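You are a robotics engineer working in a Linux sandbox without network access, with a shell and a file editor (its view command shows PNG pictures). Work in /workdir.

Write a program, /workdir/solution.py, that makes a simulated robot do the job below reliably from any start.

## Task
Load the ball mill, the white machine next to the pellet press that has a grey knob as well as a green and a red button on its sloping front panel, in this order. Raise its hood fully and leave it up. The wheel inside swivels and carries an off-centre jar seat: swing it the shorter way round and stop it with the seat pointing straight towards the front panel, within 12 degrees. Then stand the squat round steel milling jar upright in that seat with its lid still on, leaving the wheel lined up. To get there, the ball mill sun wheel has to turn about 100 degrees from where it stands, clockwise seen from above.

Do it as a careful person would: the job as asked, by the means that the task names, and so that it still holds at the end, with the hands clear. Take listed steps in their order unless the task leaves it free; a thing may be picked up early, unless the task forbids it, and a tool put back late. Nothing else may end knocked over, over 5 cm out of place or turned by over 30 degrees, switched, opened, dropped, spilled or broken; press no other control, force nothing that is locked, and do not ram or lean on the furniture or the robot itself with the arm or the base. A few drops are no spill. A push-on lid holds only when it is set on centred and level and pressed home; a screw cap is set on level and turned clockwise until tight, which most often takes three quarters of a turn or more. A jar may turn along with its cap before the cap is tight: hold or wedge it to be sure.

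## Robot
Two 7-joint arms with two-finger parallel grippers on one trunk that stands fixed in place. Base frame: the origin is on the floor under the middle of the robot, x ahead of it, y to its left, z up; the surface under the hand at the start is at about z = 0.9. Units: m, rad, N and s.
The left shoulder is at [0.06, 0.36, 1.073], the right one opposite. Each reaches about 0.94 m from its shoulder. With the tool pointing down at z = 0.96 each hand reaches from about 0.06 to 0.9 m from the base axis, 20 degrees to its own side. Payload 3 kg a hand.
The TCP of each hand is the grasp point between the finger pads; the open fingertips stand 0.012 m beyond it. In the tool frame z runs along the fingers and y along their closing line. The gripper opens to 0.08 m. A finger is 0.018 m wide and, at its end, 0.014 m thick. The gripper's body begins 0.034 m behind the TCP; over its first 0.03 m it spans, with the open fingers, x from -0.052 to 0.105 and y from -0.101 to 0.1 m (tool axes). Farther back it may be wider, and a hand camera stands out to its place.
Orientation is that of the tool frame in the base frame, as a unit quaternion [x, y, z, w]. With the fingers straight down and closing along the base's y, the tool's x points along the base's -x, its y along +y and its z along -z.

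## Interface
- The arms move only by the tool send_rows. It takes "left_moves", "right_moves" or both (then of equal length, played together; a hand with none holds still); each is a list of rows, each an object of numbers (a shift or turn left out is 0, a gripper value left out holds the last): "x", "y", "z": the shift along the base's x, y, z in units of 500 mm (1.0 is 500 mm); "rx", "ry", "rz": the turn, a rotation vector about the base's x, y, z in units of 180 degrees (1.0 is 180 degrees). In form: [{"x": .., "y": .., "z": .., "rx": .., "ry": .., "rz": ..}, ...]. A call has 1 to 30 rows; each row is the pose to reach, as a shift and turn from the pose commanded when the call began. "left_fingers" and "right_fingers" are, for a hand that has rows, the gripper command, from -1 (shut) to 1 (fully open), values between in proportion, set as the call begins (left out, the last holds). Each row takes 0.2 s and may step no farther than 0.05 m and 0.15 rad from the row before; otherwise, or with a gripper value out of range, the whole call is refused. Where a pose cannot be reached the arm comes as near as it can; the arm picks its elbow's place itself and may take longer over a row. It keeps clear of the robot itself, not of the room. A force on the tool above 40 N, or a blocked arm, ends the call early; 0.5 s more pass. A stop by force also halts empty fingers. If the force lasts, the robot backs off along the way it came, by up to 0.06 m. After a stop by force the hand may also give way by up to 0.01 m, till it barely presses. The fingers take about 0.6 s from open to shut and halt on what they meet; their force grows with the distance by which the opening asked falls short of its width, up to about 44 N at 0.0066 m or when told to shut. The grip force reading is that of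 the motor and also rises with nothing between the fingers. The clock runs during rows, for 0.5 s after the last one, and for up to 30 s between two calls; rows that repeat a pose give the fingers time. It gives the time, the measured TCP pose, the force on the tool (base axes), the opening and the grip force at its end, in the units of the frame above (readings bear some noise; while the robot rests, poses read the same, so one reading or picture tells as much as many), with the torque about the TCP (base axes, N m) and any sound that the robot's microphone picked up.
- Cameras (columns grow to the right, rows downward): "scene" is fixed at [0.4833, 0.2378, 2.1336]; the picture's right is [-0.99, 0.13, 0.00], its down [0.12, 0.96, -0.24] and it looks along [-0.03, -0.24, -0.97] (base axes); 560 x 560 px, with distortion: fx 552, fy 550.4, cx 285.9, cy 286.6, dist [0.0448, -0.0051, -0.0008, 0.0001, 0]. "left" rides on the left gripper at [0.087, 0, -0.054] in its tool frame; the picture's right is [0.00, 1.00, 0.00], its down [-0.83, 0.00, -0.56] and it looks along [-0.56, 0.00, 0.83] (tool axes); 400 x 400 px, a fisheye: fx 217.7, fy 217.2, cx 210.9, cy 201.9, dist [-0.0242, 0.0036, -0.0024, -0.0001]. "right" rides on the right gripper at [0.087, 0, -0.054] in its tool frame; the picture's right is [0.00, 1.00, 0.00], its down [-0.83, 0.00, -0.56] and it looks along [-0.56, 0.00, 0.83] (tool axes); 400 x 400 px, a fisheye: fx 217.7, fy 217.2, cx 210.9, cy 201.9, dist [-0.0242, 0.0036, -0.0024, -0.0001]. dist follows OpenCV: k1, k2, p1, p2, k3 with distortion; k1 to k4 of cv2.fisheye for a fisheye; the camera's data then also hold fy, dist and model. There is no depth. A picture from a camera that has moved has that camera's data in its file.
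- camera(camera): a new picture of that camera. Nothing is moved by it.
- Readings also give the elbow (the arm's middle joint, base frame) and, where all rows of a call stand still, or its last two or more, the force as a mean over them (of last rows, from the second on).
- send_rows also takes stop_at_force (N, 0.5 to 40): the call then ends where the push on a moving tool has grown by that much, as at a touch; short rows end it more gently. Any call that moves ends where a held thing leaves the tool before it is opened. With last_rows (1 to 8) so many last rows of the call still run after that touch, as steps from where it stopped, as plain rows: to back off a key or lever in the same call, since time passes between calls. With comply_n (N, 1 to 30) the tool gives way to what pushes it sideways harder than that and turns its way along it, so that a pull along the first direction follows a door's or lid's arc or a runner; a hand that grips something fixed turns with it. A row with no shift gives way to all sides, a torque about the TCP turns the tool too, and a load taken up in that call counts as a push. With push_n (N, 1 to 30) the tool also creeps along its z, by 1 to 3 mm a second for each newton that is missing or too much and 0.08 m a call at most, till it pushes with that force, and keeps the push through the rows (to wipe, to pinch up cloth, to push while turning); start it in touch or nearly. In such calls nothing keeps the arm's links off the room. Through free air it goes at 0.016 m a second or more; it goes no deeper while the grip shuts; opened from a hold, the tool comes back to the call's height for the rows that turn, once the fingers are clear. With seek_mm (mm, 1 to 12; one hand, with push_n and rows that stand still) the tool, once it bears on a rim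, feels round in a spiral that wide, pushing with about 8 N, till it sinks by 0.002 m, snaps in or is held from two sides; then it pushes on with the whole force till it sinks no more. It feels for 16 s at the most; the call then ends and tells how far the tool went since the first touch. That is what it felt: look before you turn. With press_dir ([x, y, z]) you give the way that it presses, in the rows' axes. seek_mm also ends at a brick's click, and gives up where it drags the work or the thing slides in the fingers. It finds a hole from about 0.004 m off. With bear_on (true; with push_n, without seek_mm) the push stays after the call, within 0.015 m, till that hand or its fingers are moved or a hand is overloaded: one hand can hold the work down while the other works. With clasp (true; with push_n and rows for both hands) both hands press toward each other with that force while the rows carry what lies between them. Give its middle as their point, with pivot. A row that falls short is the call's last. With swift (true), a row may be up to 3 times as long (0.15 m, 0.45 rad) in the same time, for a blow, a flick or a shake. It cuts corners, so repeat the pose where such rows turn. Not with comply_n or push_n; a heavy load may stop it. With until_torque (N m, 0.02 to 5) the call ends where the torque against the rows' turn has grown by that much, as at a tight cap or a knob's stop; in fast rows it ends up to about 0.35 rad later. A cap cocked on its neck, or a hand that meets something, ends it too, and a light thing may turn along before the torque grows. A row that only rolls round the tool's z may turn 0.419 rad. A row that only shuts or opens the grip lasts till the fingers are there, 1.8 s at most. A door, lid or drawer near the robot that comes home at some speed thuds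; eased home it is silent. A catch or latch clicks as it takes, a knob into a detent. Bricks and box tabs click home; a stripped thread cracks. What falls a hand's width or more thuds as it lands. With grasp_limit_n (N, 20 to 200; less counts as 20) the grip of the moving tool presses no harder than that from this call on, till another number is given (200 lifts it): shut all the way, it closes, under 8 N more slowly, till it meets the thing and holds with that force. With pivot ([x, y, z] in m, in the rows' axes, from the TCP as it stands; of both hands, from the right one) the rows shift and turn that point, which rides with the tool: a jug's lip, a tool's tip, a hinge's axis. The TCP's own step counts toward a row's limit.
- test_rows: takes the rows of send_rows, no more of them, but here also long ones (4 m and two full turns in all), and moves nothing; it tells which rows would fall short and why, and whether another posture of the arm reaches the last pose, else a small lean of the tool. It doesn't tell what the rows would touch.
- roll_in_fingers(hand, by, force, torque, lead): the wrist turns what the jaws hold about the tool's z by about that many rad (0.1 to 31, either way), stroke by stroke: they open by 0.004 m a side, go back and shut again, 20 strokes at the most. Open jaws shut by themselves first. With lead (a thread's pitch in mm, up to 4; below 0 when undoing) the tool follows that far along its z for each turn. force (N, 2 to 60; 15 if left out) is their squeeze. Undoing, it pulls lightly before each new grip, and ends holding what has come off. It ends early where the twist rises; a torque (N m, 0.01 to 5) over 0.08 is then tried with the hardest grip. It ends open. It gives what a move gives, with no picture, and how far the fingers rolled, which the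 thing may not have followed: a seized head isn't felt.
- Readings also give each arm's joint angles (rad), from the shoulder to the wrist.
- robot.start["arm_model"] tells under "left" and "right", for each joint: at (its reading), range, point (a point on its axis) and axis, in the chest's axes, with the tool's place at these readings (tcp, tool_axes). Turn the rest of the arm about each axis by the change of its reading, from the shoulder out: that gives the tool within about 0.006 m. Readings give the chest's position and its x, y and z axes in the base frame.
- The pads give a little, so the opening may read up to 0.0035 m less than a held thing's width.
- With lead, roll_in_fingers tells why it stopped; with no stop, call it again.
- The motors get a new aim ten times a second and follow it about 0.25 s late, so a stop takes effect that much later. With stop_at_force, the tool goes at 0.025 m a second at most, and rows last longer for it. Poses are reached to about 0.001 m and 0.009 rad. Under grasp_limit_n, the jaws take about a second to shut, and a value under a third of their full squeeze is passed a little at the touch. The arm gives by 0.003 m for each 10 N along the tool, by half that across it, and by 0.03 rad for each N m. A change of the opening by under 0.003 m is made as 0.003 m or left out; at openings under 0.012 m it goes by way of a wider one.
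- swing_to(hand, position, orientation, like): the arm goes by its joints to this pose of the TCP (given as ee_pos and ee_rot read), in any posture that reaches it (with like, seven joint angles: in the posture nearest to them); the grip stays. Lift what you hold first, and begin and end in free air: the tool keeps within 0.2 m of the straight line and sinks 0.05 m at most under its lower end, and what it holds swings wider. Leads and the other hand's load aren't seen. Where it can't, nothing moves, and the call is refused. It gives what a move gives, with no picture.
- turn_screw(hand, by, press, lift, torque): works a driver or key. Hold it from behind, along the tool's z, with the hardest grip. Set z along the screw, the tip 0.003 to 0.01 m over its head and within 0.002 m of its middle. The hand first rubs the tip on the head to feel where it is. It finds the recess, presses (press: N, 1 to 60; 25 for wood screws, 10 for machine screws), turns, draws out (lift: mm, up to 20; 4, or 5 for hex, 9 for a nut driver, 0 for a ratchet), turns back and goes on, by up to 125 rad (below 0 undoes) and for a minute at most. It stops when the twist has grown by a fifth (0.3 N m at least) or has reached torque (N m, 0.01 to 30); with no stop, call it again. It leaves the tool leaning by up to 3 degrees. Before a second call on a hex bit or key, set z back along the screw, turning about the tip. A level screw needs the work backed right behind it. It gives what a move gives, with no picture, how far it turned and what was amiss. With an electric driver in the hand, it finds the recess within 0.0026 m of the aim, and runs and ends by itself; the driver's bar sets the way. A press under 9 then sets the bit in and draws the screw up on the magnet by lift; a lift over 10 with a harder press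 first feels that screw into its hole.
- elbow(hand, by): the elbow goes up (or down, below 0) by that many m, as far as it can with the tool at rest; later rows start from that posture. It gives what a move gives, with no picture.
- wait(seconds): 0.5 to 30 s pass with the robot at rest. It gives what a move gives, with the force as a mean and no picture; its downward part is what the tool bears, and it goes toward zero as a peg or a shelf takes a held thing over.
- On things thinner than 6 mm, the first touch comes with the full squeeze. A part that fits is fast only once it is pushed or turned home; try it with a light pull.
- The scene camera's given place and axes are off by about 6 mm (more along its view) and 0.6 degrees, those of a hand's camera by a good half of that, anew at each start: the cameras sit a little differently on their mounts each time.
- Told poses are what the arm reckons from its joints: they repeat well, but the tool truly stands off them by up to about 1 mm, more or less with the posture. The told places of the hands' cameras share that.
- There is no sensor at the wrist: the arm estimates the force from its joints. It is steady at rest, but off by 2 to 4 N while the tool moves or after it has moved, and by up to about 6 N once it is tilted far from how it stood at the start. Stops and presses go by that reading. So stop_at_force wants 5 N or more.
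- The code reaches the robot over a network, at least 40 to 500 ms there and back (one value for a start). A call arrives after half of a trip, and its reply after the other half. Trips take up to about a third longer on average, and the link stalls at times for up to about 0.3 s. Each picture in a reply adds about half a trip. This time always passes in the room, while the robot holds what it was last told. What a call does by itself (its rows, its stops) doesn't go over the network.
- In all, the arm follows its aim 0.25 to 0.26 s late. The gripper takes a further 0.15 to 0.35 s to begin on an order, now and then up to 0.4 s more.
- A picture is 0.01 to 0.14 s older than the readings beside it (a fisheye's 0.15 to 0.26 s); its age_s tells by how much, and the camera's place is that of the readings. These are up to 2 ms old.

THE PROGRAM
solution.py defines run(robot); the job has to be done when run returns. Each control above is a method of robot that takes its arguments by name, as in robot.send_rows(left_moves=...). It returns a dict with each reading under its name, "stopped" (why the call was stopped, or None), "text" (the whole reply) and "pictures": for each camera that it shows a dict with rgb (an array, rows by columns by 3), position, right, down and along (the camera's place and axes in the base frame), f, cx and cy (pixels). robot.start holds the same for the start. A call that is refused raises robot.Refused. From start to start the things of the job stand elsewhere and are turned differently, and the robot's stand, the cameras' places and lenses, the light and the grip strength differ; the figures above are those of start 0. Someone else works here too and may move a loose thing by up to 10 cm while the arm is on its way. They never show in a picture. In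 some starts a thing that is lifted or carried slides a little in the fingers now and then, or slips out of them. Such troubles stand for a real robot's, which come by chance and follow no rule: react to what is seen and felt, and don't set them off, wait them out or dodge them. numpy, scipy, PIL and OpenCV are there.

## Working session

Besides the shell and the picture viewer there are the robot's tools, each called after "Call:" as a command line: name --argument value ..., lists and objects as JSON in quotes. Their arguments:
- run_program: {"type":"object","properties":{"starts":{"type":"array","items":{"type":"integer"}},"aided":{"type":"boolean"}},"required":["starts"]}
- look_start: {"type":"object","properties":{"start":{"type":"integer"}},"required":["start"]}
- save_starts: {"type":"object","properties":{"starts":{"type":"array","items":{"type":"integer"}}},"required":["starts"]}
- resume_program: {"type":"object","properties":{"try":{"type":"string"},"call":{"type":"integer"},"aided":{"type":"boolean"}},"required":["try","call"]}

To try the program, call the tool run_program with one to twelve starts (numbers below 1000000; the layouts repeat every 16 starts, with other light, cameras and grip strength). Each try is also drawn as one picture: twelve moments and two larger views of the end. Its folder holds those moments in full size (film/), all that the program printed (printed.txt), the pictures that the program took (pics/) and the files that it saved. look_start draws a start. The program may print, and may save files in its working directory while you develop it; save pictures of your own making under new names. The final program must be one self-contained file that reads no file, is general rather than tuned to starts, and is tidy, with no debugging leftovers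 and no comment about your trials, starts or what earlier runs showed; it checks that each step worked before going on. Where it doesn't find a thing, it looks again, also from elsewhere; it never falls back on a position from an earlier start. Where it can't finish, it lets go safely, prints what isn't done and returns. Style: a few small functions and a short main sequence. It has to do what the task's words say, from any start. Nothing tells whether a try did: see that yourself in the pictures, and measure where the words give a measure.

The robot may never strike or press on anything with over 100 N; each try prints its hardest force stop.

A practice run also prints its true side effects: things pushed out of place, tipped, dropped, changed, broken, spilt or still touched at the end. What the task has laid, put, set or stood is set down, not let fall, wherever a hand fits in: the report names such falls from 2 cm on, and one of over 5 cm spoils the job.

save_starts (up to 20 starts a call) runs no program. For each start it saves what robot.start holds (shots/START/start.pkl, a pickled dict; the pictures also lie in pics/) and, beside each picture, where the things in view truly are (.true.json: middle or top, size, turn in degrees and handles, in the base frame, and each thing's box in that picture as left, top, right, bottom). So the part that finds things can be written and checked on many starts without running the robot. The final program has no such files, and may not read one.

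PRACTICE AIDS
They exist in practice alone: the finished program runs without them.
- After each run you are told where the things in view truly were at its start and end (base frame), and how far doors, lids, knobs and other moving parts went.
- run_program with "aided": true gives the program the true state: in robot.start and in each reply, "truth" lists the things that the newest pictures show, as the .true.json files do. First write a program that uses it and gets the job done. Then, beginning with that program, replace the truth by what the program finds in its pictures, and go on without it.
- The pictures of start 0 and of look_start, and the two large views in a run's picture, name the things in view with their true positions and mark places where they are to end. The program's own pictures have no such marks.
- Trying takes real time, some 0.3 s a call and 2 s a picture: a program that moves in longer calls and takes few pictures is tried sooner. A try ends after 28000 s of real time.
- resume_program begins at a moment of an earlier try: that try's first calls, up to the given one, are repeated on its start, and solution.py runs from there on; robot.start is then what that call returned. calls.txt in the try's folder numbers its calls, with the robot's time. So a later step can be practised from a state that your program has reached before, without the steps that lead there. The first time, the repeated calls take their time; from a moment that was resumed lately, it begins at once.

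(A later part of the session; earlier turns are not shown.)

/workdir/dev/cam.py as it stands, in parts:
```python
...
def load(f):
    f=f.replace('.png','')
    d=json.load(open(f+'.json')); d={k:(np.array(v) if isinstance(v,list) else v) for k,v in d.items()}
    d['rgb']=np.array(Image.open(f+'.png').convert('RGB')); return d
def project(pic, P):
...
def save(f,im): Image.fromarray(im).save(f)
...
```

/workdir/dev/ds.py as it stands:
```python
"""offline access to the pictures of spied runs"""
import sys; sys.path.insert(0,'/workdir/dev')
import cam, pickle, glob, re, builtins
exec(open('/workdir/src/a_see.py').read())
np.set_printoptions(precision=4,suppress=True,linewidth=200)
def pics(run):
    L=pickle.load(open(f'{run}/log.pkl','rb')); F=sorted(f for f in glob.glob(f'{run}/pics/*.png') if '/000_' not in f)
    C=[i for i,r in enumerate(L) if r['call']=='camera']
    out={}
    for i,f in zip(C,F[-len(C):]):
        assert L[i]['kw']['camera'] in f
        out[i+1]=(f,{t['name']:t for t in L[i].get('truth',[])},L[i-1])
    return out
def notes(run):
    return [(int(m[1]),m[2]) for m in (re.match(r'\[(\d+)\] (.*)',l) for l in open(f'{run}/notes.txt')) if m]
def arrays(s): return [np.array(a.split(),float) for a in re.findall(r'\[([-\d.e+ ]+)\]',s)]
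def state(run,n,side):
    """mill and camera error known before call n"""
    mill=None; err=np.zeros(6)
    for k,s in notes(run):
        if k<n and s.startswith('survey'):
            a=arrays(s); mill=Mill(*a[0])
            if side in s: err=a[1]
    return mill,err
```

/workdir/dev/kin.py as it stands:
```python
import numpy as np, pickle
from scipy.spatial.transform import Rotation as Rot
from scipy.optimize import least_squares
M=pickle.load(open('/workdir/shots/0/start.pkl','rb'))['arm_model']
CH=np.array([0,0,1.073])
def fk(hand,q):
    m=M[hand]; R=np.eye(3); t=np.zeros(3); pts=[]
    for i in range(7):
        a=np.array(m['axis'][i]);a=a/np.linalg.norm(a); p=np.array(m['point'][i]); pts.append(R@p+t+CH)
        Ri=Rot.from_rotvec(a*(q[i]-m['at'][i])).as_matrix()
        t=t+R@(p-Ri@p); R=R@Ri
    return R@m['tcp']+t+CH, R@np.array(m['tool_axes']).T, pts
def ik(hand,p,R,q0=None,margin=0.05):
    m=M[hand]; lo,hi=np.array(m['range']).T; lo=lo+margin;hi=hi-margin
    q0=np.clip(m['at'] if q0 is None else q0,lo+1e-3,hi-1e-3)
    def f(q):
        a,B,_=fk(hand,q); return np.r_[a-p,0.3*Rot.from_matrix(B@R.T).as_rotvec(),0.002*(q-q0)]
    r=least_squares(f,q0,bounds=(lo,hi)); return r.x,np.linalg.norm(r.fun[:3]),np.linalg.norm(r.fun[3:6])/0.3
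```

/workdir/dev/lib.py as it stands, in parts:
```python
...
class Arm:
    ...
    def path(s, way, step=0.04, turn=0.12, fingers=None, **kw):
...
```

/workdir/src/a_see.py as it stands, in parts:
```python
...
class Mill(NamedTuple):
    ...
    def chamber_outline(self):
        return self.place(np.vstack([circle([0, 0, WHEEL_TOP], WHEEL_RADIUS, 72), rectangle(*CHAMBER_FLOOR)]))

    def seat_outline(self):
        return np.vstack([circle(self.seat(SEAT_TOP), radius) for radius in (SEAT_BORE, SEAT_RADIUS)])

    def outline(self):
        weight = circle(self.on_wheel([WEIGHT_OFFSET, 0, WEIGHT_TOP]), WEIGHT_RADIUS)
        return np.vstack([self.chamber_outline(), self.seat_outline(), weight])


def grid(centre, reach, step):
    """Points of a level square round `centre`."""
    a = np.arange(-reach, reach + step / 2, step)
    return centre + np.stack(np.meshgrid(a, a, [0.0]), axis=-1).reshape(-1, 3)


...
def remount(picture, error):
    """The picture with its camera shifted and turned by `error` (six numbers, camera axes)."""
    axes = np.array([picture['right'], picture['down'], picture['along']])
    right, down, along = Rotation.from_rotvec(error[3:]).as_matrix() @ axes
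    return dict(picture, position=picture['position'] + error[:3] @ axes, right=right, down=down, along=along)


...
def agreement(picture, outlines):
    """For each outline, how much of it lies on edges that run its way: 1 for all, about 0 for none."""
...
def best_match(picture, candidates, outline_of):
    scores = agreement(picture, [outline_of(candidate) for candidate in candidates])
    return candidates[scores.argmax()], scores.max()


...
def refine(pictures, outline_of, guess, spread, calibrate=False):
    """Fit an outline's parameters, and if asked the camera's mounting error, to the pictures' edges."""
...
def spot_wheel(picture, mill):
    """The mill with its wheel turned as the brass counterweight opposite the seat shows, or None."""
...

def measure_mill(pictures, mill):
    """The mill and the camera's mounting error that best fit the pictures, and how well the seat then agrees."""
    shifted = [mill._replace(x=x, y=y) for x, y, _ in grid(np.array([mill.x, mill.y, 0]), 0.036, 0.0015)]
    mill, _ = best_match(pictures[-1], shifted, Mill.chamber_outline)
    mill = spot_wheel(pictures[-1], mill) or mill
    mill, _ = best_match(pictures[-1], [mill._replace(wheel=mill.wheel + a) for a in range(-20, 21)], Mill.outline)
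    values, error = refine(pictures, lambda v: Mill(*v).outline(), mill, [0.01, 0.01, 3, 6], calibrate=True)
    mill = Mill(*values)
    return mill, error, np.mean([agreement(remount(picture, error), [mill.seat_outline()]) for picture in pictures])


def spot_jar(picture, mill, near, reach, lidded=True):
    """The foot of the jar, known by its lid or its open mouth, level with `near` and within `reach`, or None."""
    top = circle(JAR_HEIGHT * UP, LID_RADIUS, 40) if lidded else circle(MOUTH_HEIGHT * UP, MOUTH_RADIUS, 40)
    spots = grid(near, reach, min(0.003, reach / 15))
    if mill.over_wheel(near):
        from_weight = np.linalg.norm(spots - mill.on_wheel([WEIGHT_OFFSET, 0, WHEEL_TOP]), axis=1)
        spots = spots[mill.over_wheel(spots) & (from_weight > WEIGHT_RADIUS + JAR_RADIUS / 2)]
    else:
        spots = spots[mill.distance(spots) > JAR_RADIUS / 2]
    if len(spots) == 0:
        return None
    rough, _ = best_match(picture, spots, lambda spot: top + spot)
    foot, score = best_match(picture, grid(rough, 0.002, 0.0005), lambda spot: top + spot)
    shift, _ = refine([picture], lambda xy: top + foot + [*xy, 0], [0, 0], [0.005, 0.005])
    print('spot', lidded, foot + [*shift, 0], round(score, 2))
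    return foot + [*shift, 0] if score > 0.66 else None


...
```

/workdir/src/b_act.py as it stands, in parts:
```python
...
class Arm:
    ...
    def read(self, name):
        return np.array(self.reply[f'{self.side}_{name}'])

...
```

View /workdir/runs/032_start30/film/08_70s.png

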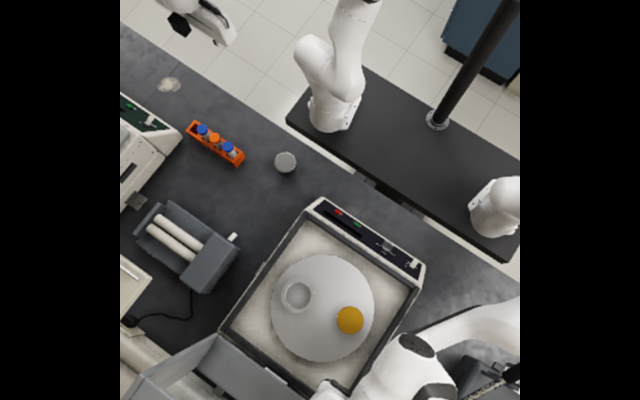

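```bash
cd /workdir && python3 - <<'E'
import pickle,sys,numpy as np,glob
sys.path.insert(0,'dev')
import kin
np.set_printoptions(precision=3,suppress=True,linewidth=200)
for run in sorted(glob.glob('runs/03[012]_*')):
    L=pickle.load(open(run+'/log.pkl','rb'))
    for i,r in enumerate(L):
        if r['call']=='send_rows' and r['kw'].get('stop_at_force')==10 and len(r['kw'].get('left_moves',[]))==25 and i<45 or (run.endswith('032_start30') and i in(30,35)):
            q=np.array(r['left_joint angles']); p,R,pts=kin.fk('left',q)
            print(run[5:],i+1,np.array(r['left_ee_pos']),'q',q,'el',pts[3],'wr',pts[5],(r['stopped'] or '')[:70])
L=pickle.load(open('runs/032_start30/log.pkl','rb'))
print(L[30]['text']);print(L[35]['text'])
L=pickle.load(open('runs/032_start19/log.pkl','rb'))
print(L[31]['text'])
E
cat shots/30/pics/*scene*.true.json | python3 -c "
import json,sys
for t in json.load(sys.stdin): print({k:v for k,v in t.items() if k!='box'})"
```

```text
030_start1 34 [0.838 0.313 1.316] q [-2.402 -0.379  2.41   1.576  0.716  0.072 -0.469] el [0.226 0.283 1.344] wr [0.617 0.274 1.313] stopped in row 14 (left hand): the force on the tool changed by as muc
030_start14 34 [0.888 0.216 1.315] q [-0.307  0.6    0.681  1.185 -1.23   0.403  0.939] el [0.296 0.38  1.298] wr [0.675 0.286 1.338] stopped in row 15 (left hand): the force on the tool changed by as muc
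030_start3 34 [0.939 0.413 1.317] q [ 0.229  0.754 -0.494  0.925  0.782  0.347 -0.483] el [0.331 0.337 1.254] wr [0.718 0.372 1.315] stopped in row 14 (left hand): the force on the tool changed by as muc
030_start6 34 [0.939 0.267 1.317] q [-0.232  0.81   0.642  0.864 -1.038  0.429  0.634] el [0.338 0.375 1.243] wr [0.719 0.318 1.32 ] stopped in row 14 (left hand): the force on the tool changed by as muc
031_start0 35 [0.838 0.31  1.315] q [-0.782  0.466  0.983  1.501 -1.297  0.267  0.967] el [0.238 0.44  1.335] wr [0.627 0.384 1.338] stopped in row 14 (left hand): the force on the tool changed by as muc
031_start10 35 [0.838 0.31  1.316] q [-2.426 -0.368  2.443  1.585  0.654  0.058 -0.419] el [0.225 0.287 1.345] wr [0.616 0.275 1.311] stopped in row 13 (left hand): the force on the tool changed by as muc
031_start11 35 [0.888 0.36  1.316] q [-0.019  0.449  0.028  1.384  0.037  0.08  -0.044] el [0.271 0.362 1.322] wr [0.664 0.359 1.302] stopped in row 12 (left hand): the force on the tool changed by as muc
031_start12 35 [0.888 0.26  1.316] q [-0.466  0.621  0.817  1.225 -1.258  0.372  0.881] el [0.292 0.409 1.297] wr [0.675 0.33  1.333] stopped in row 12 (left hand): the force on the tool changed by as muc
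031_start2 35 [0.838 0.312 1.316] q [-0.77   0.456  0.96   1.501 -1.281  0.257  0.962] el [0.237 0.438 1.336] wr [0.627 0.385 1.339] stopped in row 15 (left hand): the force on the tool changed by as muc
031_start4 35 [0.839 0.314 1.317] q [-0.787  0.468  0.99   1.496 -1.295  0.278  0.965] el [0.238 0.441 1.335] wr [0.627 0.385 1.34 ] stopped in row 13 (left hand): the force on the tool changed by as muc
031_start5 35 [0.888 0.261 1.316] q [-0.428  0.595  0.742  1.232 -1.192  0.344  0.86 ] el [0.29  0.404 1.301] wr [0.675 0.33  1.332] stopped in row 13 (left hand): the force on the tool changed by as muc
031_start7 35 [0.838 0.309 1.316] q [-0.742  0.44   0.916  1.51  -1.213  0.229  0.911] el [0.237 0.433 1.338] wr [0.627 0.383 1.335] stopped in row 12 (left hand): the force on the tool changed by as muc
031_start8 35 [0.889 0.366 1.317] q [-0.133  0.454  0.14   1.372 -0.225  0.096  0.164] el [0.272 0.377 1.321] wr [0.664 0.378 1.306] stopped in row 15 (left hand): the force on the tool changed by as muc
031_start9 35 [0.888 0.26  1.317] q [-0.45   0.613  0.791  1.222 -1.241  0.363  0.887] el [0.292 0.407 1.298] wr [0.675 0.329 1.334] stopped in row 12 (left hand): the force on the tool changed by as muc
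032_start13 32 [0.839 0.312 1.317] q [-2.416 -0.372  2.428  1.583  0.665  0.063 -0.417] el [0.225 0.286 1.345] wr [0.617 0.275 1.311] stopped in row 14 (left hand): the force on the tool changed by as muc
032_start15 32 [0.888 0.264 1.316] q [-0.565  0.7    1.019  1.216 -1.438  0.461  0.93 ] el [0.297 0.427 1.287] wr [0.676 0.333 1.336] stopped in row 14 (left hand): the force on the tool changed by as muc
032_start16 32 [0.838 0.311 1.316] q [-2.433 -0.363  2.445  1.592  0.597  0.059 -0.36 ] el [0.225 0.289 1.346] wr [0.616 0.279 1.31 ] stopped in row 14 (left hand): the force on the tool changed by as muc
032_start19 32 [0.938 0.412 1.316] q [ 0.187  0.731 -0.403  0.946  0.677  0.316 -0.435] el [0.329 0.342 1.258] wr [0.716 0.374 1.313] stopped in row 12 (left hand): the force on the tool passed its limit 
032_start22 32 [0.938 0.263 1.316] q [-0.278  0.852  0.785  0.848 -1.171  0.469  0.658] el [0.342 0.38  1.237] wr [0.72  0.316 1.321] stopped in row 13 (left hand): the force on the tool changed by as muc
032_start27 32 [0.888 0.362 1.317] q [-0.093  0.452  0.103  1.377 -0.129  0.091  0.089] el [0.272 0.371 1.321] wr [0.664 0.371 1.304] stopped in row 11 (left hand): the force on the tool changed by as muc
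032_start28 32 [0.888 0.265 1.317] q [-0.574  0.707  1.035  1.215 -1.433  0.466  0.913] el [0.298 0.429 1.286] wr [0.676 0.334 1.337] stopped in row 14 (left hand): the force on the tool changed by as muc
032_start29 32 [0.838 0.317 1.315] q [-2.426 -0.37   2.433  1.593  0.621  0.047 -0.379] el [0.226 0.287 1.345] wr [0.617 0.28  1.308] stopped in row 16 (left hand): the force on the tool changed by as muc
032_start30 31 [0.873 0.209 1.324] q [-0.513  0.67   1.042  1.236 -1.489  0.522  1.002] el [0.294 0.41  1.295] wr [0.663 0.285 1.35 ] stopped in row 25 (left hand): the arm was blocked (forearm on somethi
032_start30 36 [0.816 0.207 1.321] q [-0.838  0.677  1.431  1.515 -1.7    0.658  1.148] el [0.259 0.459 1.312] wr [0.609 0.287 1.36 ] stopped in row 12 (left hand): the arm was blocked (forearm on somethi
032_start33 32 [0.839 0.313 1.317] q [-2.384 -0.386  2.388  1.576  0.714  0.072 -0.461] el [0.226 0.281 1.343] wr [0.617 0.273 1.312] stopped in row 16 (left hand): the force on the tool changed by as muc
t: 70.0
left_ee_pos: [0.8726, 0.2088, 1.3244]
left_ee_rot: [0.004, 0.817, -0.001, 0.577]
left_ft_force: [-2.6, -1.8, 1.5]
left_torque: [0.23, -0.15, 0.16]
left_gripper_width: 0.0
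left_gripper_force: 0.0
left_joint angles: [-0.513, 0.67, 1.042, 1.236, -1.489, 0.522, 1.002]
left_elbow: [0.295, 0.4098, 1.295]
right_ee_pos: [0.3099, -0.5401, 1.4029]
right_ee_rot: [0.001, 1.0, 0.0, 0.0]
right_ft_force: [-0.4, -0.8, 0.4]
right_torque: [0.27, -0.08, -0.06]
right_gripper_width: 0.0801
right_gripper_force: 0.1
right_joint angles: [-0.138, -0.602, -0.255, 1.733, -0.157, 1.991, -0.412]
right_elbow: [-0.0549, -0.365, 1.3789]
left joints allow a turn about the tool's z of: [4.538, -1.047]
the left forearm leant on something, up to 30 N
chest position: [-0.0005, -0.0002, 1.073]
chest axes: [[1.0, 0.0, 0.0004], [0.0, 1.0, 0.0004], [-0.0004, -0.0004, 1.0]]
stops so far: 1
stopped in row 25 (left hand): the arm was blocked (forearm on something outside); the commanded pose is now the measured one
t: 80.0
left_ee_pos: [0.8159, 0.207, 1.3205]
left_ee_rot: [0.0, 0.822, 0.003, 0.57]
left_ft_force: [-1.6, -1.5, 2.2]
left_torque: [0.39, -0.2, 0.18]
left_gripper_width: 0.0
left_gripper_force: 0.1
left_joint angles: [-0.838, 0.677, 1.431, 1.515, -1.7, 0.658, 1.148]
left_elbow: [0.259, 0.4589, 1.3121]
right_ee_pos: [0.3112, -0.5394, 1.4027]
right_ee_rot: [0.0, 1.0, 0.0, 0.0]
right_ft_force: [-0.5, -0.7, 1.6]
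right_torque: [0.22, 0.08, -0.02]
right_gripper_width: 0.0801
right_gripper_force: 0.0
right_joint angles: [-0.138, -0.602, -0.253, 1.733, -0.157, 1.991, -0.412]
right_elbow: [-0.0549, -0.365, 1.3789]
left joints allow a turn about the tool's z of: [4.712, -0.873]
the left forearm leant on something, up to 69 N
chest position: [-0.0001, 0.0002, 1.073]
chest axes: [[1.0, 0.0, 0.0], [0.0, 1.0, 0.0], [0.0, 0.0, 1.0]]
hardest press of base, trunk or arm so far: 32 N
stops so far: 2
stopped in row 12 (left hand): the arm was blocked (forearm on something outside); the commanded pose is now the measured one
t: 77.5
left_ee_pos: [0.9381, 0.4123, 1.3156]
left_ee_rot: [-0.004, 0.82, 0.0, 0.572]
left_ft_force: [3.5, 0.4, 0.0]
left_torque: [0.5, 0.2, -0.15]
left_gripper_width: 0.0011
left_gripper_force: 2.4
left_joint angles: [0.187, 0.731, -0.403, 0.946, 0.677, 0.316, -0.435]
left_elbow: [0.329, 0.342, 1.2568]
right_ee_pos: [0.3107, -0.5396, 1.4033]
right_ee_rot: [0.0, 1.0, 0.0, 0.0]
right_ft_force: [1.2, 1.0, 0.5]
right_torque: [0.0, 0.34, 0.05]
right_gripper_width: 0.08
right_gripper_force: 0.1
right_joint angles: [-0.138, -0.6, -0.255, 1.73, -0.157, 1.993, -0.414]
right_elbow: [-0.0548, -0.3651, 1.379]
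left joints allow a turn about the tool's z of: [3.84, -2.618]
chest position: [0.0001, 0.0002, 1.0731]
chest axes: [[1.0, 0.0, 0.0], [0.0, 1.0, 0.0], [0.0, 0.0, 1.0]]
stops so far: 1, the hardest at 40 N
stopped in row 12 (left hand): the force on the tool passed its limit at 40 N (the readings are from after the stop); the commanded pose is now the measured oneTraceback (most recent call last):
  File "<string>", line 3, in <module>
    for t in json.load(sys.stdin): print({k:v for k,v in t.items() if k!='box'})
                                                         ^^^^^^^
AttributeError: 'str' object has no attribute 'items'
```

```bash
cd /workdir && python3 - <<'E'
import json,glob
for s in (0,3,6,8,14,5):
    f=glob.glob(f'shots/{s}/pics/*scene*.true.json')[0]
    d=json.load(open(f))
    if s==0: print(type(d), list(d)[:5])
    th=d['things'] if isinstance(d,dict) and 'things' in d else d
    for t in th:
        if s==14 or 'press' in t['name'] or 'wheel' in t['name']: print(s,{k:v for k,v in t.items() if k!='box'})
E
ls runs/032_start30/pics; ls start0 start0/pics; ls -d look* 2>/dev/null
```

```text
<class 'dict'> ['time_s', 'things']
0 {'name': 'ball mill sun wheel', 'centre': [0.61, 0.132, 1.086], 'moves': 'turns', 'axis': [0.0, 0.0, 1.0], 'pivot': [0.61, 0.13, 1.08], 'now': 100.0, 'shut_open': [0.0, 360.0]}
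0 {'name': 'pellet press pump lever', 'centre': [0.561, 0.539, 1.185], 'handles': [[0.47, 0.538, 1.312]], 'moves': 'turns', 'axis': [0.0, -1.0, 0.0], 'pivot': [0.7, 0.54, 0.99], 'now': -0.0, 'shut_open': [0.0, 38.0]}
0 {'name': 'pellet press guard door', 'centre': [0.494, 0.703, 1.143], 'handles': [[0.456, 0.597, 1.142]], 'moves': 'turns', 'axis': [0.0, 0.0, -1.0], 'pivot': [0.492, 0.828, 1.035], 'now': 0.0, 'shut_open': [0.0, 110.0]}
3 {'name': 'ball mill sun wheel', 'centre': [0.71, 0.232, 1.086], 'moves': 'turns', 'axis': [0.0, 0.0, 1.0], 'pivot': [0.71, 0.23, 1.08], 'now': 100.0, 'shut_open': [0.0, 360.0]}
3 {'name': 'pellet press pump lever', 'centre': [0.661, 0.639, 1.185], 'handles': [[0.57, 0.638, 1.312]], 'moves': 'turns', 'axis': [0.0, -1.0, 0.0], 'pivot': [0.8, 0.64, 0.99], 'now': -0.0, 'shut_open': [0.0, 38.0]}
6 {'name': 'ball mill sun wheel', 'centre': [0.71, 0.082, 1.086], 'moves': 'turns', 'axis': [0.0, 0.0, 1.0], 'pivot': [0.71, 0.08, 1.08], 'now': 100.0, 'shut_open': [0.0, 360.0]}
6 {'name': 'pellet press pump lever', 'centre': [0.661, 0.489, 1.185], 'handles': [[0.57, 0.488, 1.312]], 'moves': 'turns', 'axis': [0.0, -1.0, 0.0], 'pivot': [0.8, 0.49, 0.99], 'now': -0.0, 'shut_open': [0.0, 38.0]}
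6 {'name': 'pellet press guard door', 'centre': [0.594, 0.653, 1.143], 'handles': [[0.556, 0.547, 1.142]], 'moves': 'turns', 'axis': [0.0, 0.0, -1.0], 'pivot': [0.592, 0.778, 1.035], 'now': 0.0, 'shut_open': [0.0, 110.0]}
8 {'name': 'ball mill sun wheel', 'centre': [0.66, 0.182, 1.086], 'moves': 'turns', 'axis': [0.0, 0.0, 1.0], 'pivot': [0.66, 0.18, 1.08], 'now': 100.0, 'shut_open': [0.0, 360.0]}
8 {'name': 'pellet press pump lever', 'centre': [0.611, 0.589, 1.185], 'handles': [[0.52, 0.588, 1.312]], 'moves': 'turns', 'axis': [0.0, -1.0, 0.0], 'pivot': [0.75, 0.59, 0.99], 'now': -0.0, 'shut_open': [0.0, 38.0]}
14 {'name': 'ball mill hood', 'centre': [0.664, 0.03, 1.164], 'handles': [[0.438, 0.03, 1.15]], 'moves': 'turns', 'axis': [0.0, 1.0, 0.0], 'pivot': [0.868, 0.03, 1.105], 'now': -0.0, 'shut_open': [0.0, 100.0]}
14 {'name': 'ball mill sun wheel', 'centre': [0.66, 0.032, 1.086], 'moves': 'turns', 'axis': [0.0, 0.0, 1.0], 'pivot': [0.66, 0.03, 1.08], 'now': 100.0, 'shut_open': [0.0, 360.0]}
14 {'name': 'milling jar', 'centre': [0.36, -0.323, 0.926], 'size': [0.064, 0.064, 0.053], 'yaw': -90.0, 'tilt': 0, 'foot_top_z': [0.9, 0.953]}
14 {'name': 'ball mill jar seat', 'top': [0.672, -0.039, 1.09], 'size': [0.068, 0.068], 'yaw': 10.0}
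14 {'name': 'pellet press pump lever', 'centre': [0.611, 0.439, 1.185], 'handles': [[0.52, 0.438, 1.312]], 'moves': 'turns', 'axis': [0.0, -1.0, 0.0], 'pivot': [0.75, 0.44, 0.99], 'now': -0.0, 'shut_open': [0.0, 38.0]}
14 {'name': 'pellet press guard door', 'centre': [0.544, 0.603, 1.143], 'handles': [[0.506, 0.497, 1.142]], 'moves': 'turns', 'axis': [0.0, 0.0, -1.0], 'pivot': [0.542, 0.728, 1.035], 'now': 0.0, 'shut_open': [0.0, 110.0]}
14 {'name': 'roller mixer motor switch', 'centre': [0.649, -0.315, 0.967], 'handles': [[0.64, -0.315, 0.965]], 'moves': 'turns', 'axis': [0.0, 1.0, 0.0], 'pivot': [0.663, -0.315, 0.972], 'now': -0.0, 'shut_open': [0.0, 36.0]}
14 {'name': 'sealed slurry tube cap', 'centre': [0.43, -0.488, 1.012], 'size': [0.033, 0.033, 0.013], 'yaw': -90.0, 'tilt': 0, 'foot_top_z': [1.005, 1.018]}
14 {'name': 'pellet press ram', 'centre': [0.65, 0.61, 1.05], 'moves': 'slides', 'axis': [0.0, 0.0, 1.0], 'now': -0.0, 'shut_open': [0.0, 0.025]}
14 {'name': 'ball mill power switch', 'centre': [0.41, 0.18, 1.026], 'handles': [[0.401, 0.18, 1.028]], 'moves': 'turns', 'axis': [0.0, 1.0, 0.0], 'pivot': [0.424, 0.18, 1.022], 'now': -0.0, 'shut_open': [0.0, 36.0]}
14 {'name': 'sealed slurry tube cap', 'centre': [0.43, -0.538, 1.012], 'size': [0.033, 0.033, 0.013], 'yaw': -90.0, 'tilt': 0, 'foot_top_z': [1.005, 1.018]}
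14 {'name': 'roller mixer front roller', 'centre': [0.732, -0.452, 0.97], 'moves': 'turns', 'axis': [0.0, -1.0, 0.0], 'pivot': [0.732, -0.42, 0.97], 'now': 0.0, 'shut_open': [0.0, 360.0]}
14 {'name': 'pellet press release valve', 'centre': [0.52, 0.54, 0.97], 'handles': [[0.513, 0.54, 0.97]], 'moves': 'turns', 'axis': [1.0, 0.0, 0.0], 'pivot': [0.53, 0.54, 0.97], 'now': -0.0, 'shut_open': [0.0, 180.0]}
14 {'name': 'sealed slurry tube cap', 'centre': [0.43, -0.588, 1.012], 'size': [0.033, 0.033, 0.013], 'yaw': -90.0, 'tilt': 0, 'foot_top_z': [1.005, 1.018]}
14 {'name': 'roller mixer rear roller', 'centre': [0.768, -0.452, 0.97], 'moves': 'turns', 'axis': [0.0, -1.0, 0.0], 'pivot': [0.768, -0.42, 0.97], 'now': 0.0, 'shut_open': [0.0, 360.0]}
14 {'name': 'sealed slurry tube', 'centre': [0.43, -0.488, 0.955], 'size': [0.027, 0.027, 0.1], 'yaw': -90.0, 'tilt': 0, 'foot_top_z': [0.905, 1.005]}
5 {'name': 'ball mill sun wheel', 'centre': [0.66, 0.082, 1.086], 'moves': 'turns', 'axis': [0.0, 0.0, 1.0], 'pivot': [0.66, 0.08, 1.08], 'now': 100.0, 'shut_open': [0.0, 360.0]}
5 {'name': 'pellet press pump lever', 'centre': [0.611, 0.489, 1.185], 'handles': [[0.52, 0.488, 1.312]], 'moves': 'turns', 'axis': [0.0, -1.0, 0.0], 'pivot': [0.75, 0.49, 0.99], 'now': -0.0, 'shut_open': [0.0, 38.0]}
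5 {'name': 'pellet press guard door', 'centre': [0.544, 0.653, 1.143], 'handles': [[0.506, 0.547, 1.142]], 'moves': 'turns', 'axis': [0.0, 0.0, -1.0], 'pivot': [0.542, 0.778, 1.035], 'now': 0.0, 'shut_open': [0.0, 110.0]}
5 {'name': 'pellet press ram', 'centre': [0.65, 0.66, 1.05], 'moves': 'slides', 'axis': [0.0, 0.0, 1.0], 'now': -0.0, 'shut_open': [0.0, 0.025]}
000_left.json
000_left.png
000_right.json
000_right.png
000_scene.json
000_scene.png
006_scene.json
006_scene.png
012_left.json
012_left.png
016_left.json
016_left.png
020_left.json
020_left.png
024_left.json
024_left.png
036_left.json
036_left.png
046_left.json
046_left.png
start0:
pics

start0/pics:
000_left.json
000_left.png
000_right.json
000_right.png
000_scene.json
000_scene.png
```

Call:
look_start --start 30

```text
t: 0.0
left_ee_pos: [0.5732, 0.36, 1.3066]
left_ee_rot: [0.0, 1.0, 0.0, 0.0]
left_ft_force: [0.0, 0.0, 0.0]
left_torque: [0.0, 0.0, 0.0]
left_gripper_width: 0.0801
left_gripper_force: 0.0
left_joint angles: [-0.01, -0.101, 0.01, 1.58, 0.002, 1.663, 0.0]
left_elbow: [0.11, 0.36, 1.3961]
right_ee_pos: [0.5733, -0.3602, 1.3061]
right_ee_rot: [0.0, 1.0, 0.0, 0.0]
right_ft_force: [0.0, 0.0, 0.0]
right_torque: [0.0, 0.0, 0.0]
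right_gripper_width: 0.0801
right_gripper_force: 0.1
right_joint angles: [0.0, -0.099, 0.0, 1.58, 0.0, 1.663, 0.0]
right_elbow: [0.111, -0.36, 1.396]
chest position: [-0.0001, 0.0002, 1.073]
chest axes: [[1.0, 0.0, 0.0], [0.0, 1.0, 0.0], [0.0, 0.0, 1.0]]
pictures: runs/033_start30/pics/000_scene.png, runs/033_start30/pics/000_right.png, runs/033_start30/pics/000_left.png
```

View /workdir/runs/033_start30/pics/000_scene.png

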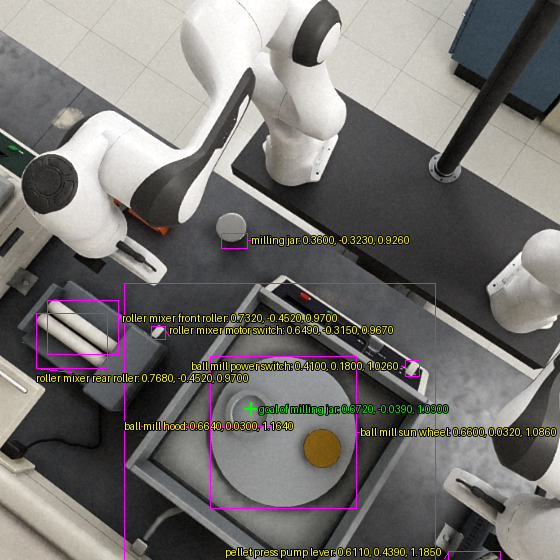

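View /workdir/runs/033_start30/pics/000_left.png

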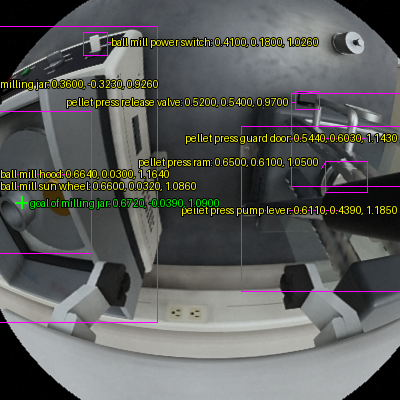

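```bash
cd /workdir && cat dev/cam.py | head -40; python3 - <<'E'
import sys; sys.path.insert(0,'dev')
from ds import *
import json
from PIL import Image, ImageDraw
ims=[]
for run,piv in (('runs/032_start30',(0.75,0.438,0.99)),('runs/032_start16',(0.70,0.538,0.99)),('runs/032_start28',(0.75,0.488,0.99)),('runs/032_start15',(0.75,0.488,0.99))):
    f=sorted(glob.glob(run+'/pics/*scene.png'))[1]
    p=cam.load(f)
    d=np.array([-0.23,0,0.322]);d/=np.linalg.norm(d)
    im=Image.fromarray(p['rgb']).resize((1120,1120),Image.BICUBIC); dr=ImageDraw.Draw(im)
    for L in (0.3,0.35,0.4,0.45,0.5):
        q=project(p,np.array(piv)+L*d)*2+0.5+0.5j
        dr.ellipse([q.real-2,q.imag-2,q.real+2,q.imag+2],fill='red'); dr.text((q.real+22,q.imag-5),str(L),fill='yellow')
    q=project(p,np.array(piv)+0.4*d)*2
    ims.append(im.crop((int(q.real-200),int(q.imag-200),int(q.real+200),int(q.imag+200))))
W=Image.new('RGB',(800,800))
for i,im in enumerate(ims): W.paste(im,(i%2*400,i//2*400))
W.save('/tmp/lever.png')
import kin
print(np.array(kin.M['left']['range']))
E
```

```text
import numpy as np, json, cv2
from PIL import Image
def load(f):
    f=f.replace('.png','')
    d=json.load(open(f+'.json')); d={k:(np.array(v) if isinstance(v,list) else v) for k,v in d.items()}
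    d['rgb']=np.array(Image.open(f+'.png').convert('RGB')); return d
def project(pic, P):
    q=(np.asarray(P,float)-pic['position'])@np.array([pic['right'],pic['down'],pic['along']]).T
    k=pic['dist']
    if pic['model']=='fisheye':
        r=np.hypot(q[...,0],q[...,1])+1e-12; t=np.arctan2(r,q[...,2])
        s=t*(1+k[0]*t**2+k[1]*t**4+k[2]*t**6+k[3]*t**8)/r
        x,y=q[...,0]*s,q[...,1]*s
    else:
        a,b=q[...,0]/q[...,2],q[...,1]/q[...,2]; r2=a*a+b*b
        s=1+k[0]*r2+k[1]*r2**2+k[4]*r2**3
        x=a*s+2*k[2]*a*b+k[3]*(r2+2*a*a); y=b*s+k[2]*(r2+2*b*b)+2*k[3]*a*b
    return np.stack([pic['f']*x+pic['cx'],pic['fy']*y+pic['cy']],-1)
def ray(pic,uv):
    K=np.array([[pic['f'],0,pic['cx']],[0,pic['fy'],pic['cy']],[0,0,1]])
    uv=np.array(uv,float).reshape(-1,1,2)
    n=(cv2.fisheye.undistortPoints(uv,K,pic['dist']) if pic['model']=='fisheye' else cv2.undistortPoints(uv,K,pic['dist'])).reshape(-1,2)
    d=np.c_[n,np.ones(len(n))]@np.array([pic['right'],pic['down'],pic['along']])
    return d/np.linalg.norm(d,axis=1,keepdims=True)
def onplane(pic,uv,axis,val):
    d=ray(pic,uv); return pic['position']+d*((val-pic['position'][axis])/d[:,axis])[:,None]
def circ(c,r,n=72):
    a=np.linspace(0,2*np.pi,n); return np.c_[c[0]+r*np.cos(a),c[1]+r*np.sin(a),np.full(n,c[2])]
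def seg(a,b,n=30): return np.linspace(a,b,n)
def overlay(pic,curves,S=3,gain=1.0):
    im=cv2.resize(np.clip(pic['rgb']*gain,0,255).astype(np.uint8),None,fx=S,fy=S,interpolation=cv2.INTER_CUBIC)
    for c in curves:
        for u in (project(pic,c)+0.5)*S-0.5: cv2.circle(im,(int(round(u[0]*16)),int(round(u[1]*16))),14,(255,0,0),-1,cv2.LINE_AA,4)
    return im
def ortho(pic,o,ex,ey,w,h,res):
    o,ex,ey=map(lambda v:np.array(v,float),(o,ex,ey))
    X,Y=np.meshgrid(np.arange(0,w,res),np.arange(0,h,res))
    uv=project(pic,o+X[...,None]*ex+Y[...,None]*ey).astype(np.float32)
    return cv2.remap(pic['rgb'],uv[...,0],uv[...,1],cv2.INTER_CUBIC)
def save(f,im): Image.fromarray(im).save(f)
[[-2.8623  2.8623]
 [-1.7279  1.7279]
 [-2.8623  2.8623]
 [ 0.1047  3.0369]
 [-2.8623  2.8623]
 [-0.576   3.1241]
 [-3.6477  2.0769]]
```

View /tmp/lever.png

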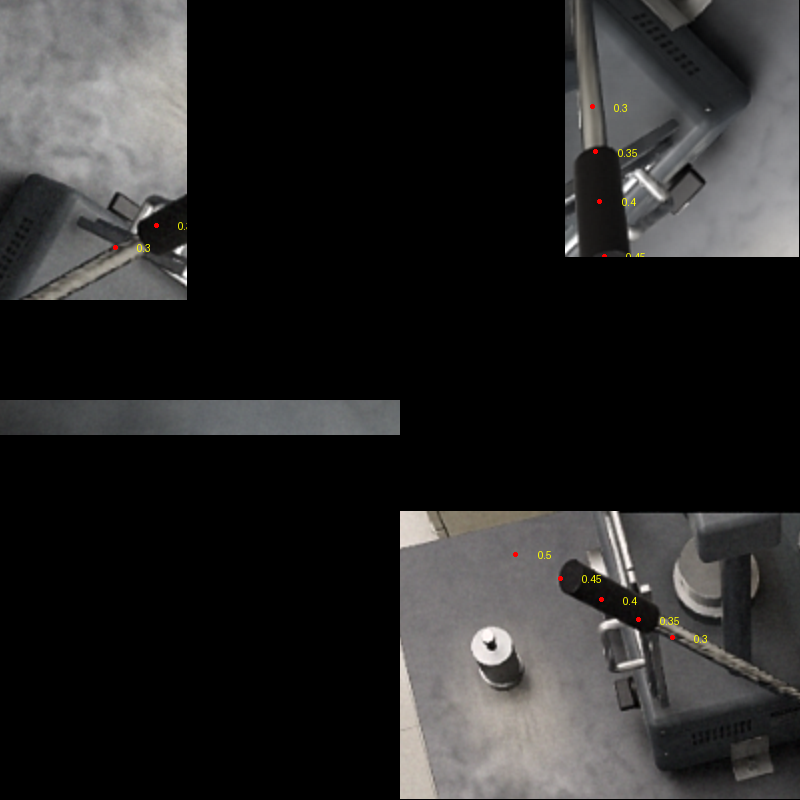

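```bash
cd /workdir && python3 - <<'E'
import pickle,sys,numpy as np,glob
for run in sorted(glob.glob('runs/03[012]_*')):
    L=pickle.load(open(run+'/log.pkl','rb'))
    for i,r in enumerate(L):
        if r['call']=='send_rows' and r['kw'].get('stop_at_force')==10 and len(r['kw'].get('left_moves',[]))==25 and i<45:
            t=r['text'].split('\n')
            print(run[5:],L[i-1]['left_ft_force'],r['left_ft_force'],r['left_gripper_width'],r['left_gripper_force'],round(r['t']-L[i-1]['t'],1),[l[:130] for l in t[20:] if not l.startswith('chest')])
E
```

```text
030_start1 [-0.2, 1.2, -1.5] [0.6, 1.8, -3.8] 0.0 8.6 3.6 ["stopped in row 14 (left hand): the force on the tool changed by as much as was asked; the commanded pose now lies on the row's lin"]
030_start14 [-1.6, 2.9, -6.1] [-1.7, 4.4, -6.5] 0.0 0.1 4.0 ["stopped in row 15 (left hand): the force on the tool changed by as much as was asked; the commanded pose now lies on the row's lin"]
030_start3 [-2.1, 0.2, -1.0] [-1.3, 0.3, -1.2] 0.0 8.8 3.5 ["stopped in row 14 (left hand): the force on the tool changed by as much as was asked; the commanded pose now lies on the row's lin"]
030_start6 [0.3, -0.1, -0.1] [-0.1, 0.1, 1.2] 0.0 24.1 3.7 ["stopped in row 14 (left hand): the force on the tool changed by as much as was asked; the commanded pose now lies on the row's lin"]
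031_start0 [-1.1, 2.3, 0.8] [-3.7, 4.1, -0.5] 0.0 6.6 3.7 ["stopped in row 14 (left hand): the force on the tool changed by as much as was asked; the commanded pose now lies on the row's lin"]
031_start10 [0.3, -1.5, 0.4] [-3.3, -0.9, -2.0] 0.0 25.3 3.3 ["stopped in row 13 (left hand): the force on the tool changed by as much as was asked; the commanded pose now lies on the row's lin"]
031_start11 [-0.5, -1.5, 0.0] [0.3, -1.2, 0.2] 0.0 7.9 3.2 ["stopped in row 12 (left hand): the force on the tool changed by as much as was asked; the commanded pose now lies on the row's lin"]
031_start12 [1.9, 2.2, -2.1] [0.3, 3.5, -1.9] 0.0 26.9 3.0 ["stopped in row 12 (left hand): the force on the tool changed by as much as was asked; the commanded pose now lies on the row's lin"]
031_start2 [-1.8, -1.9, -0.3] [-1.3, -1.9, 0.4] 0.0 24.6 3.5 ["stopped in row 15 (left hand): the force on the tool changed by as much as was asked; the commanded pose now lies on the row's lin"]
031_start4 [-2.4, -0.4, -3.2] [-3.7, -0.1, -2.7] 0.0 9.7 3.3 ["stopped in row 13 (left hand): the force on the tool changed by as much as was asked; the commanded pose now lies on the row's lin"]
031_start5 [1.0, -1.6, -2.7] [0.0, -1.3, -2.4] 0.0 2.1 3.2 ["stopped in row 13 (left hand): the force on the tool changed by as much as was asked; the commanded pose now lies on the row's lin"]
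031_start7 [1.1, 4.3, -1.6] [1.2, 3.0, -1.6] 0.0 0.4 3.3 ["stopped in row 12 (left hand): the force on the tool changed by as much as was asked; the commanded pose now lies on the row's lin"]
031_start8 [-3.2, -0.2, -1.0] [-2.1, -1.0, -2.1] 0.0 28.8 3.6 ["stopped in row 15 (left hand): the force on the tool changed by as much as was asked; the commanded pose now lies on the row's lin"]
031_start9 [-0.7, 0.6, -2.0] [-0.3, -0.1, -3.0] 0.0 25.0 3.0 ["stopped in row 12 (left hand): the force on the tool changed by as much as was asked; the commanded pose now lies on the row's lin"]
032_start13 [1.7, -3.2, -0.4] [-1.8, -1.8, -3.3] 0.0 0.2 3.5 ["stopped in row 14 (left hand): the force on the tool changed by as much as was asked; the commanded pose now lies on the row's lin"]
032_start15 [1.6, 0.4, 2.5] [0.8, 0.5, 1.9] 0.0 16.9 3.6 ["stopped in row 14 (left hand): the force on the tool changed by as much as was asked; the commanded pose now lies on the row's lin"]
032_start16 [0.8, 1.8, 2.2] [1.1, 0.2, 1.9] 0.0 1.0 3.4 ["stopped in row 14 (left hand): the force on the tool changed by as much as was asked; the commanded pose now lies on the row's lin"]
032_start19 [3.3, 0.1, 0.0] [3.5, 0.4, 0.0] 0.0011 2.4 3.1 ['stops so far: 1, the hardest at 40 N', 'stopped in row 12 (left hand): the force on the tool passed its limit at 40 N (the readings are from after the stop); the commande']
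032_start22 [-1.8, -1.1, -3.0] [-2.9, -1.4, -2.5] 0.0 0.0 3.3 ["stopped in row 13 (left hand): the force on the tool changed by as much as was asked; the commanded pose now lies on the row's lin"]
032_start27 [3.1, -1.0, -0.8] [3.6, -0.9, -1.3] 0.0 11.0 2.8 ["stopped in row 11 (left hand): the force on the tool changed by as much as was asked; the commanded pose now lies on the row's lin"]
032_start28 [0.2, 2.1, -2.1] [-0.1, 2.9, -2.6] 0.0 25.3 3.4 ["stopped in row 14 (left hand): the force on the tool changed by as much as was asked; the commanded pose now lies on the row's lin"]
032_start29 [-0.3, 0.3, -0.1] [-0.7, -1.8, -0.1] 0.0 10.9 3.7 ["stopped in row 16 (left hand): the force on the tool changed by as much as was asked; the commanded pose now lies on the row's lin"]
032_start33 [1.3, 3.4, 0.3] [-0.2, 3.2, -0.1] 0.0 0.1 3.7 ["stopped in row 16 (left hand): the force on the tool changed by as much as was asked; the commanded pose now lies on the row's lin"]
```

```bash
cd /workdir && cat dev/s2.py; cat runs/032_start28/notes.txt; nproc
```

```text
exec(open('/workdir/dev/ds.py').read())
from multiprocessing import Pool
def job(a):
    run,n,s=a; P=pics(run); side=s.split()[1]; rng=np.random.default_rng(n)
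    mill,err=state(run,n,side); T=P[n][1]
    W=[t for k in P for t in P[k][1].values() if 'sun wheel' in t['name']][0]['pivot']
    true=T['ball mill sun wheel']['now']; mt=Mill(W[0],W[1],0,true); out=[]
    first=mill is None
    if 'start13' in run and not first and run.startswith('runs/031'): return ''
    for k in range(4 if first else 1):
        if first: mill=Mill(W[0]+rng.uniform(-.025,.025),W[1]+rng.uniform(-.025,.025),rng.uniform(-2,2),100)
        ps=[remount(cam.load(P[k][0]),err) for k in (n-6,n-3,n)]
        m,e,sc=measure_mill(ps,mill)
        out.append(f"{np.linalg.norm(m.seat(0)-mt.seat(0))*1000:.1f}/{sc:.2f}")
    return f"{run[10:]}:{n}{side[0]} "+' '.join(out)
J=[(run,n,s) for p in sys.argv[1:] for run in sorted(glob.glob(f'runs/{p}_*')) for n,s in notes(run) if s.startswith('survey')]
with Pool(2) as p: print(' | '.join(p.map(job,J)))
[16] survey left [  0.6604   0.081   -0.0751 100.4065] [ 0.0016 -0.0045 -0.0038 -0.0031 -0.0025 -0.0025] 0.68
[19] hood at -0.5 degrees 0.69
[28] hood at 74.5 degrees 0.72
[32] stopped in row 14 (left hand): the force on the tool changed by as much as was asked; the  None
[36] hood at 103.0 degrees 0.86
[51] survey left [ 0.6606  0.0807 -0.1738 -0.0418] [ 0.0019 -0.0047 -0.0034 -0.0046 -0.0008 -0.0057] 0.73
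[54] spot True [ 0.3949 -0.181   0.9   ] 0.98
[66] survey right [ 0.6585  0.0793 -0.234   7.9544] [-0.002   0.0039 -0.0023  0.0018 -0.0031  0.0008] 0.37
[75] survey right [ 0.6594  0.0796 -0.4192 -0.0755] [-0.0005  0.0032 -0.0023  0.0033  0.0006 -0.0005] 0.78
[78] spot True [ 0.3986 -0.1802  0.9   ] 0.98
[79] grasp right [ 0.3986 -0.1802  0.9   ] 0.013751626350666783
[84] spot True [ 0.3995 -0.1799  0.9   ] 0.98
[92] held [-0.0001 -0.0011 -0.2224] [-0.    -0.002  0.   ] 0.46
[100] spot True [0.5916 0.0802 1.09  ] 0.86
[100] bore [0.4208]
[102] Done: the hood is up and the jar stands in the seat at the front.
2
```

```bash
cd /workdir && python3 - <<'E'
s=open('src/a_see.py').read()
old=s[s.index('def measure_mill'):s.index('def spot_jar')]
new='''def measure_mill(pictures, mill):
    """The mill and the camera's mounting error that best fit the pictures, and how well the seat then agrees."""
    shifted = [mill._replace(x=x, y=y) for x, y, _ in grid(np.array([mill.x, mill.y, 0]), 0.036, 0.0015)]
    mill, _ = best_match(pictures[-1], shifted, Mill.chamber_outline)
    values, error = refine(pictures, lambda v: Mill(*v).chamber_outline(), mill, [0.01, 0.01, 3, 0], calibrate=True)
    pictures = [remount(picture, error) for picture in pictures]
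    mill = spot_wheel(pictures[-1], Mill(*values)) or Mill(*values)
    mills = [mill._replace(wheel=mill.wheel + a) for a in range(-20, 21)]
    mill = mills[sum(agreement(picture, [m.outline() for m in mills]) for picture in pictures).argmax()]
    values, rest = refine(pictures, lambda v: Mill(*v).outline(), mill, [0.003, 0.003, 1, 3], calibrate=True)
    mill = Mill(*values)
    score = np.mean([agreement(remount(picture, rest), [mill.seat_outline()]) for picture in pictures])
    return mill, error + rest, score


'''
open('/tmp/a_old.py','w').write(s)
open('src/a_see.py','w').write(s.replace(old,new))
E
time python3 dev/s2.py 030 031 032
```

```text
tart1:18l 1.2/0.69 1.3/0.69 1.2/0.70 1.2/0.70 | tart1:51l 0.8/0.75 | tart14:18l 2.3/0.64 2.3/0.64 2.3/0.64 2.3/0.64 | tart14:51l 1.4/0.71 | tart3:18l 1.0/0.69 1.0/0.69 1.0/0.68 1.0/0.69 | tart3:51l 0.9/0.74 | tart3:104l 1.0/0.73 | tart3:144l 1.1/0.42 | tart6:18l 3.0/0.67 3.1/0.67 3.0/0.67 3.0/0.67 | tart6:51l 2.3/0.75 | tart6:65r 1.2/0.74 | tart6:96l 2.4/0.73 | tart6:108l 2.1/0.73 | tart0:19l 1.5/0.62 1.4/0.63 1.5/0.62 1.5/0.63 | tart0:54l 1.0/0.74 | tart10:19l 2.4/0.68 2.4/0.68 2.4/0.68 2.4/0.68 | tart10:54l 1.6/0.76 | tart10:83l 1.5/0.75 | tart10:112l 1.5/0.74 | tart11:19l 1.4/0.68 1.4/0.68 1.4/0.68 1.4/0.68 | tart11:54l 1.3/0.70 | tart11:83l 1.3/0.73 | tart11:98r 0.9/0.73 | tart11:130l 1.2/0.72 | tart12:19l 1.5/0.67 1.5/0.67 1.4/0.67 1.5/0.67 | tart12:54l 1.1/0.76 | tart13:19l 1.7/0.69 1.7/0.69 1.7/0.69 1.7/0.69 |  | tart15:19l 1.8/0.64 1.9/0.63 1.9/0.64 1.9/0.63 | tart2:19l 0.8/0.67 0.8/0.67 0.8/0.67 0.8/0.67 | tart2:54l 0.7/0.75 | tart4:19l 2.7/0.69 2.8/0.69 2.7/0.69 2.7/0.69 | tart4:54l 2.2/0.76 | tart5:19l 1.0/0.68 0.9/0.68 1.0/0.68 1.0/0.68 | tart5:54l 0.6/0.73 | tart7:19l 0.1/0.68 0.1/0.68 0.1/0.68 0.1/0.68 |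 tart7:54l 0.7/0.76 | tart8:19l 2.5/0.69 2.5/0.69 2.5/0.69 2.5/0.69 | tart8:54l 1.4/0.71 | tart9:19l 1.3/0.66 1.3/0.66 1.3/0.66 1.3/0.66 | tart9:54l 0.9/0.72 | tart13:16l 1.6/0.69 1.5/0.69 1.6/0.68 1.6/0.69 | tart13:51l 1.2/0.74 | tart13:66r 0.4/0.78 | tart15:16l 1.9/0.66 1.9/0.66 1.9/0.66 1.9/0.66 | tart15:51l 2.0/0.71 | tart16:16l 1.7/0.64 1.7/0.63 1.7/0.63 1.7/0.64 | tart16:51l 1.3/0.70 | tart19:16l 1.6/0.67 1.5/0.67 1.6/0.67 1.5/0.67 | tart19:51l 1.2/0.76 | tart22:16l 0.1/0.66 0.1/0.66 0.2/0.66 0.2/0.66 | tart22:51l 0.6/0.72 | tart22:66r 0.8/0.74 | tart22:98l 0.7/0.70 | tart27:16l 1.6/0.73 1.5/0.73 1.5/0.73 1.6/0.73 | tart27:51l 1.5/0.75 | tart27:72l 1.5/0.77 | tart27:93l 1.3/0.74 | tart27:114l 1.6/0.75 | tart27:135l 1.5/0.76 | tart27:156l 1.3/0.79 | tart27:177l 1.3/0.76 | tart27:198l 1.5/0.77 | tart28:16l 1.3/0.68 1.3/0.69 1.3/0.68 1.4/0.68 | tart28:51l 1.1/0.73 | tart28:66r 0.4/0.75 | tart28:75r 0.6/0.78 | tart29:16l 2.9/0.72 2.8/0.72 2.8/0.72 2.9/0.72 | tart29:51l 1.4/0.76 | tart29:66r 0.9/0.76 | tart30:16l 2.1/0.66 2.1/0.66 2.2/0.66 2.2/0.66 | tart33:16l 0.6/0.67 0.6/0.67 0.6/0.67 0.6/0.67 | tart33:51l 0.7/0.70
real	1m42.635s
user	3m9.486s
sys	0m3.652s
```

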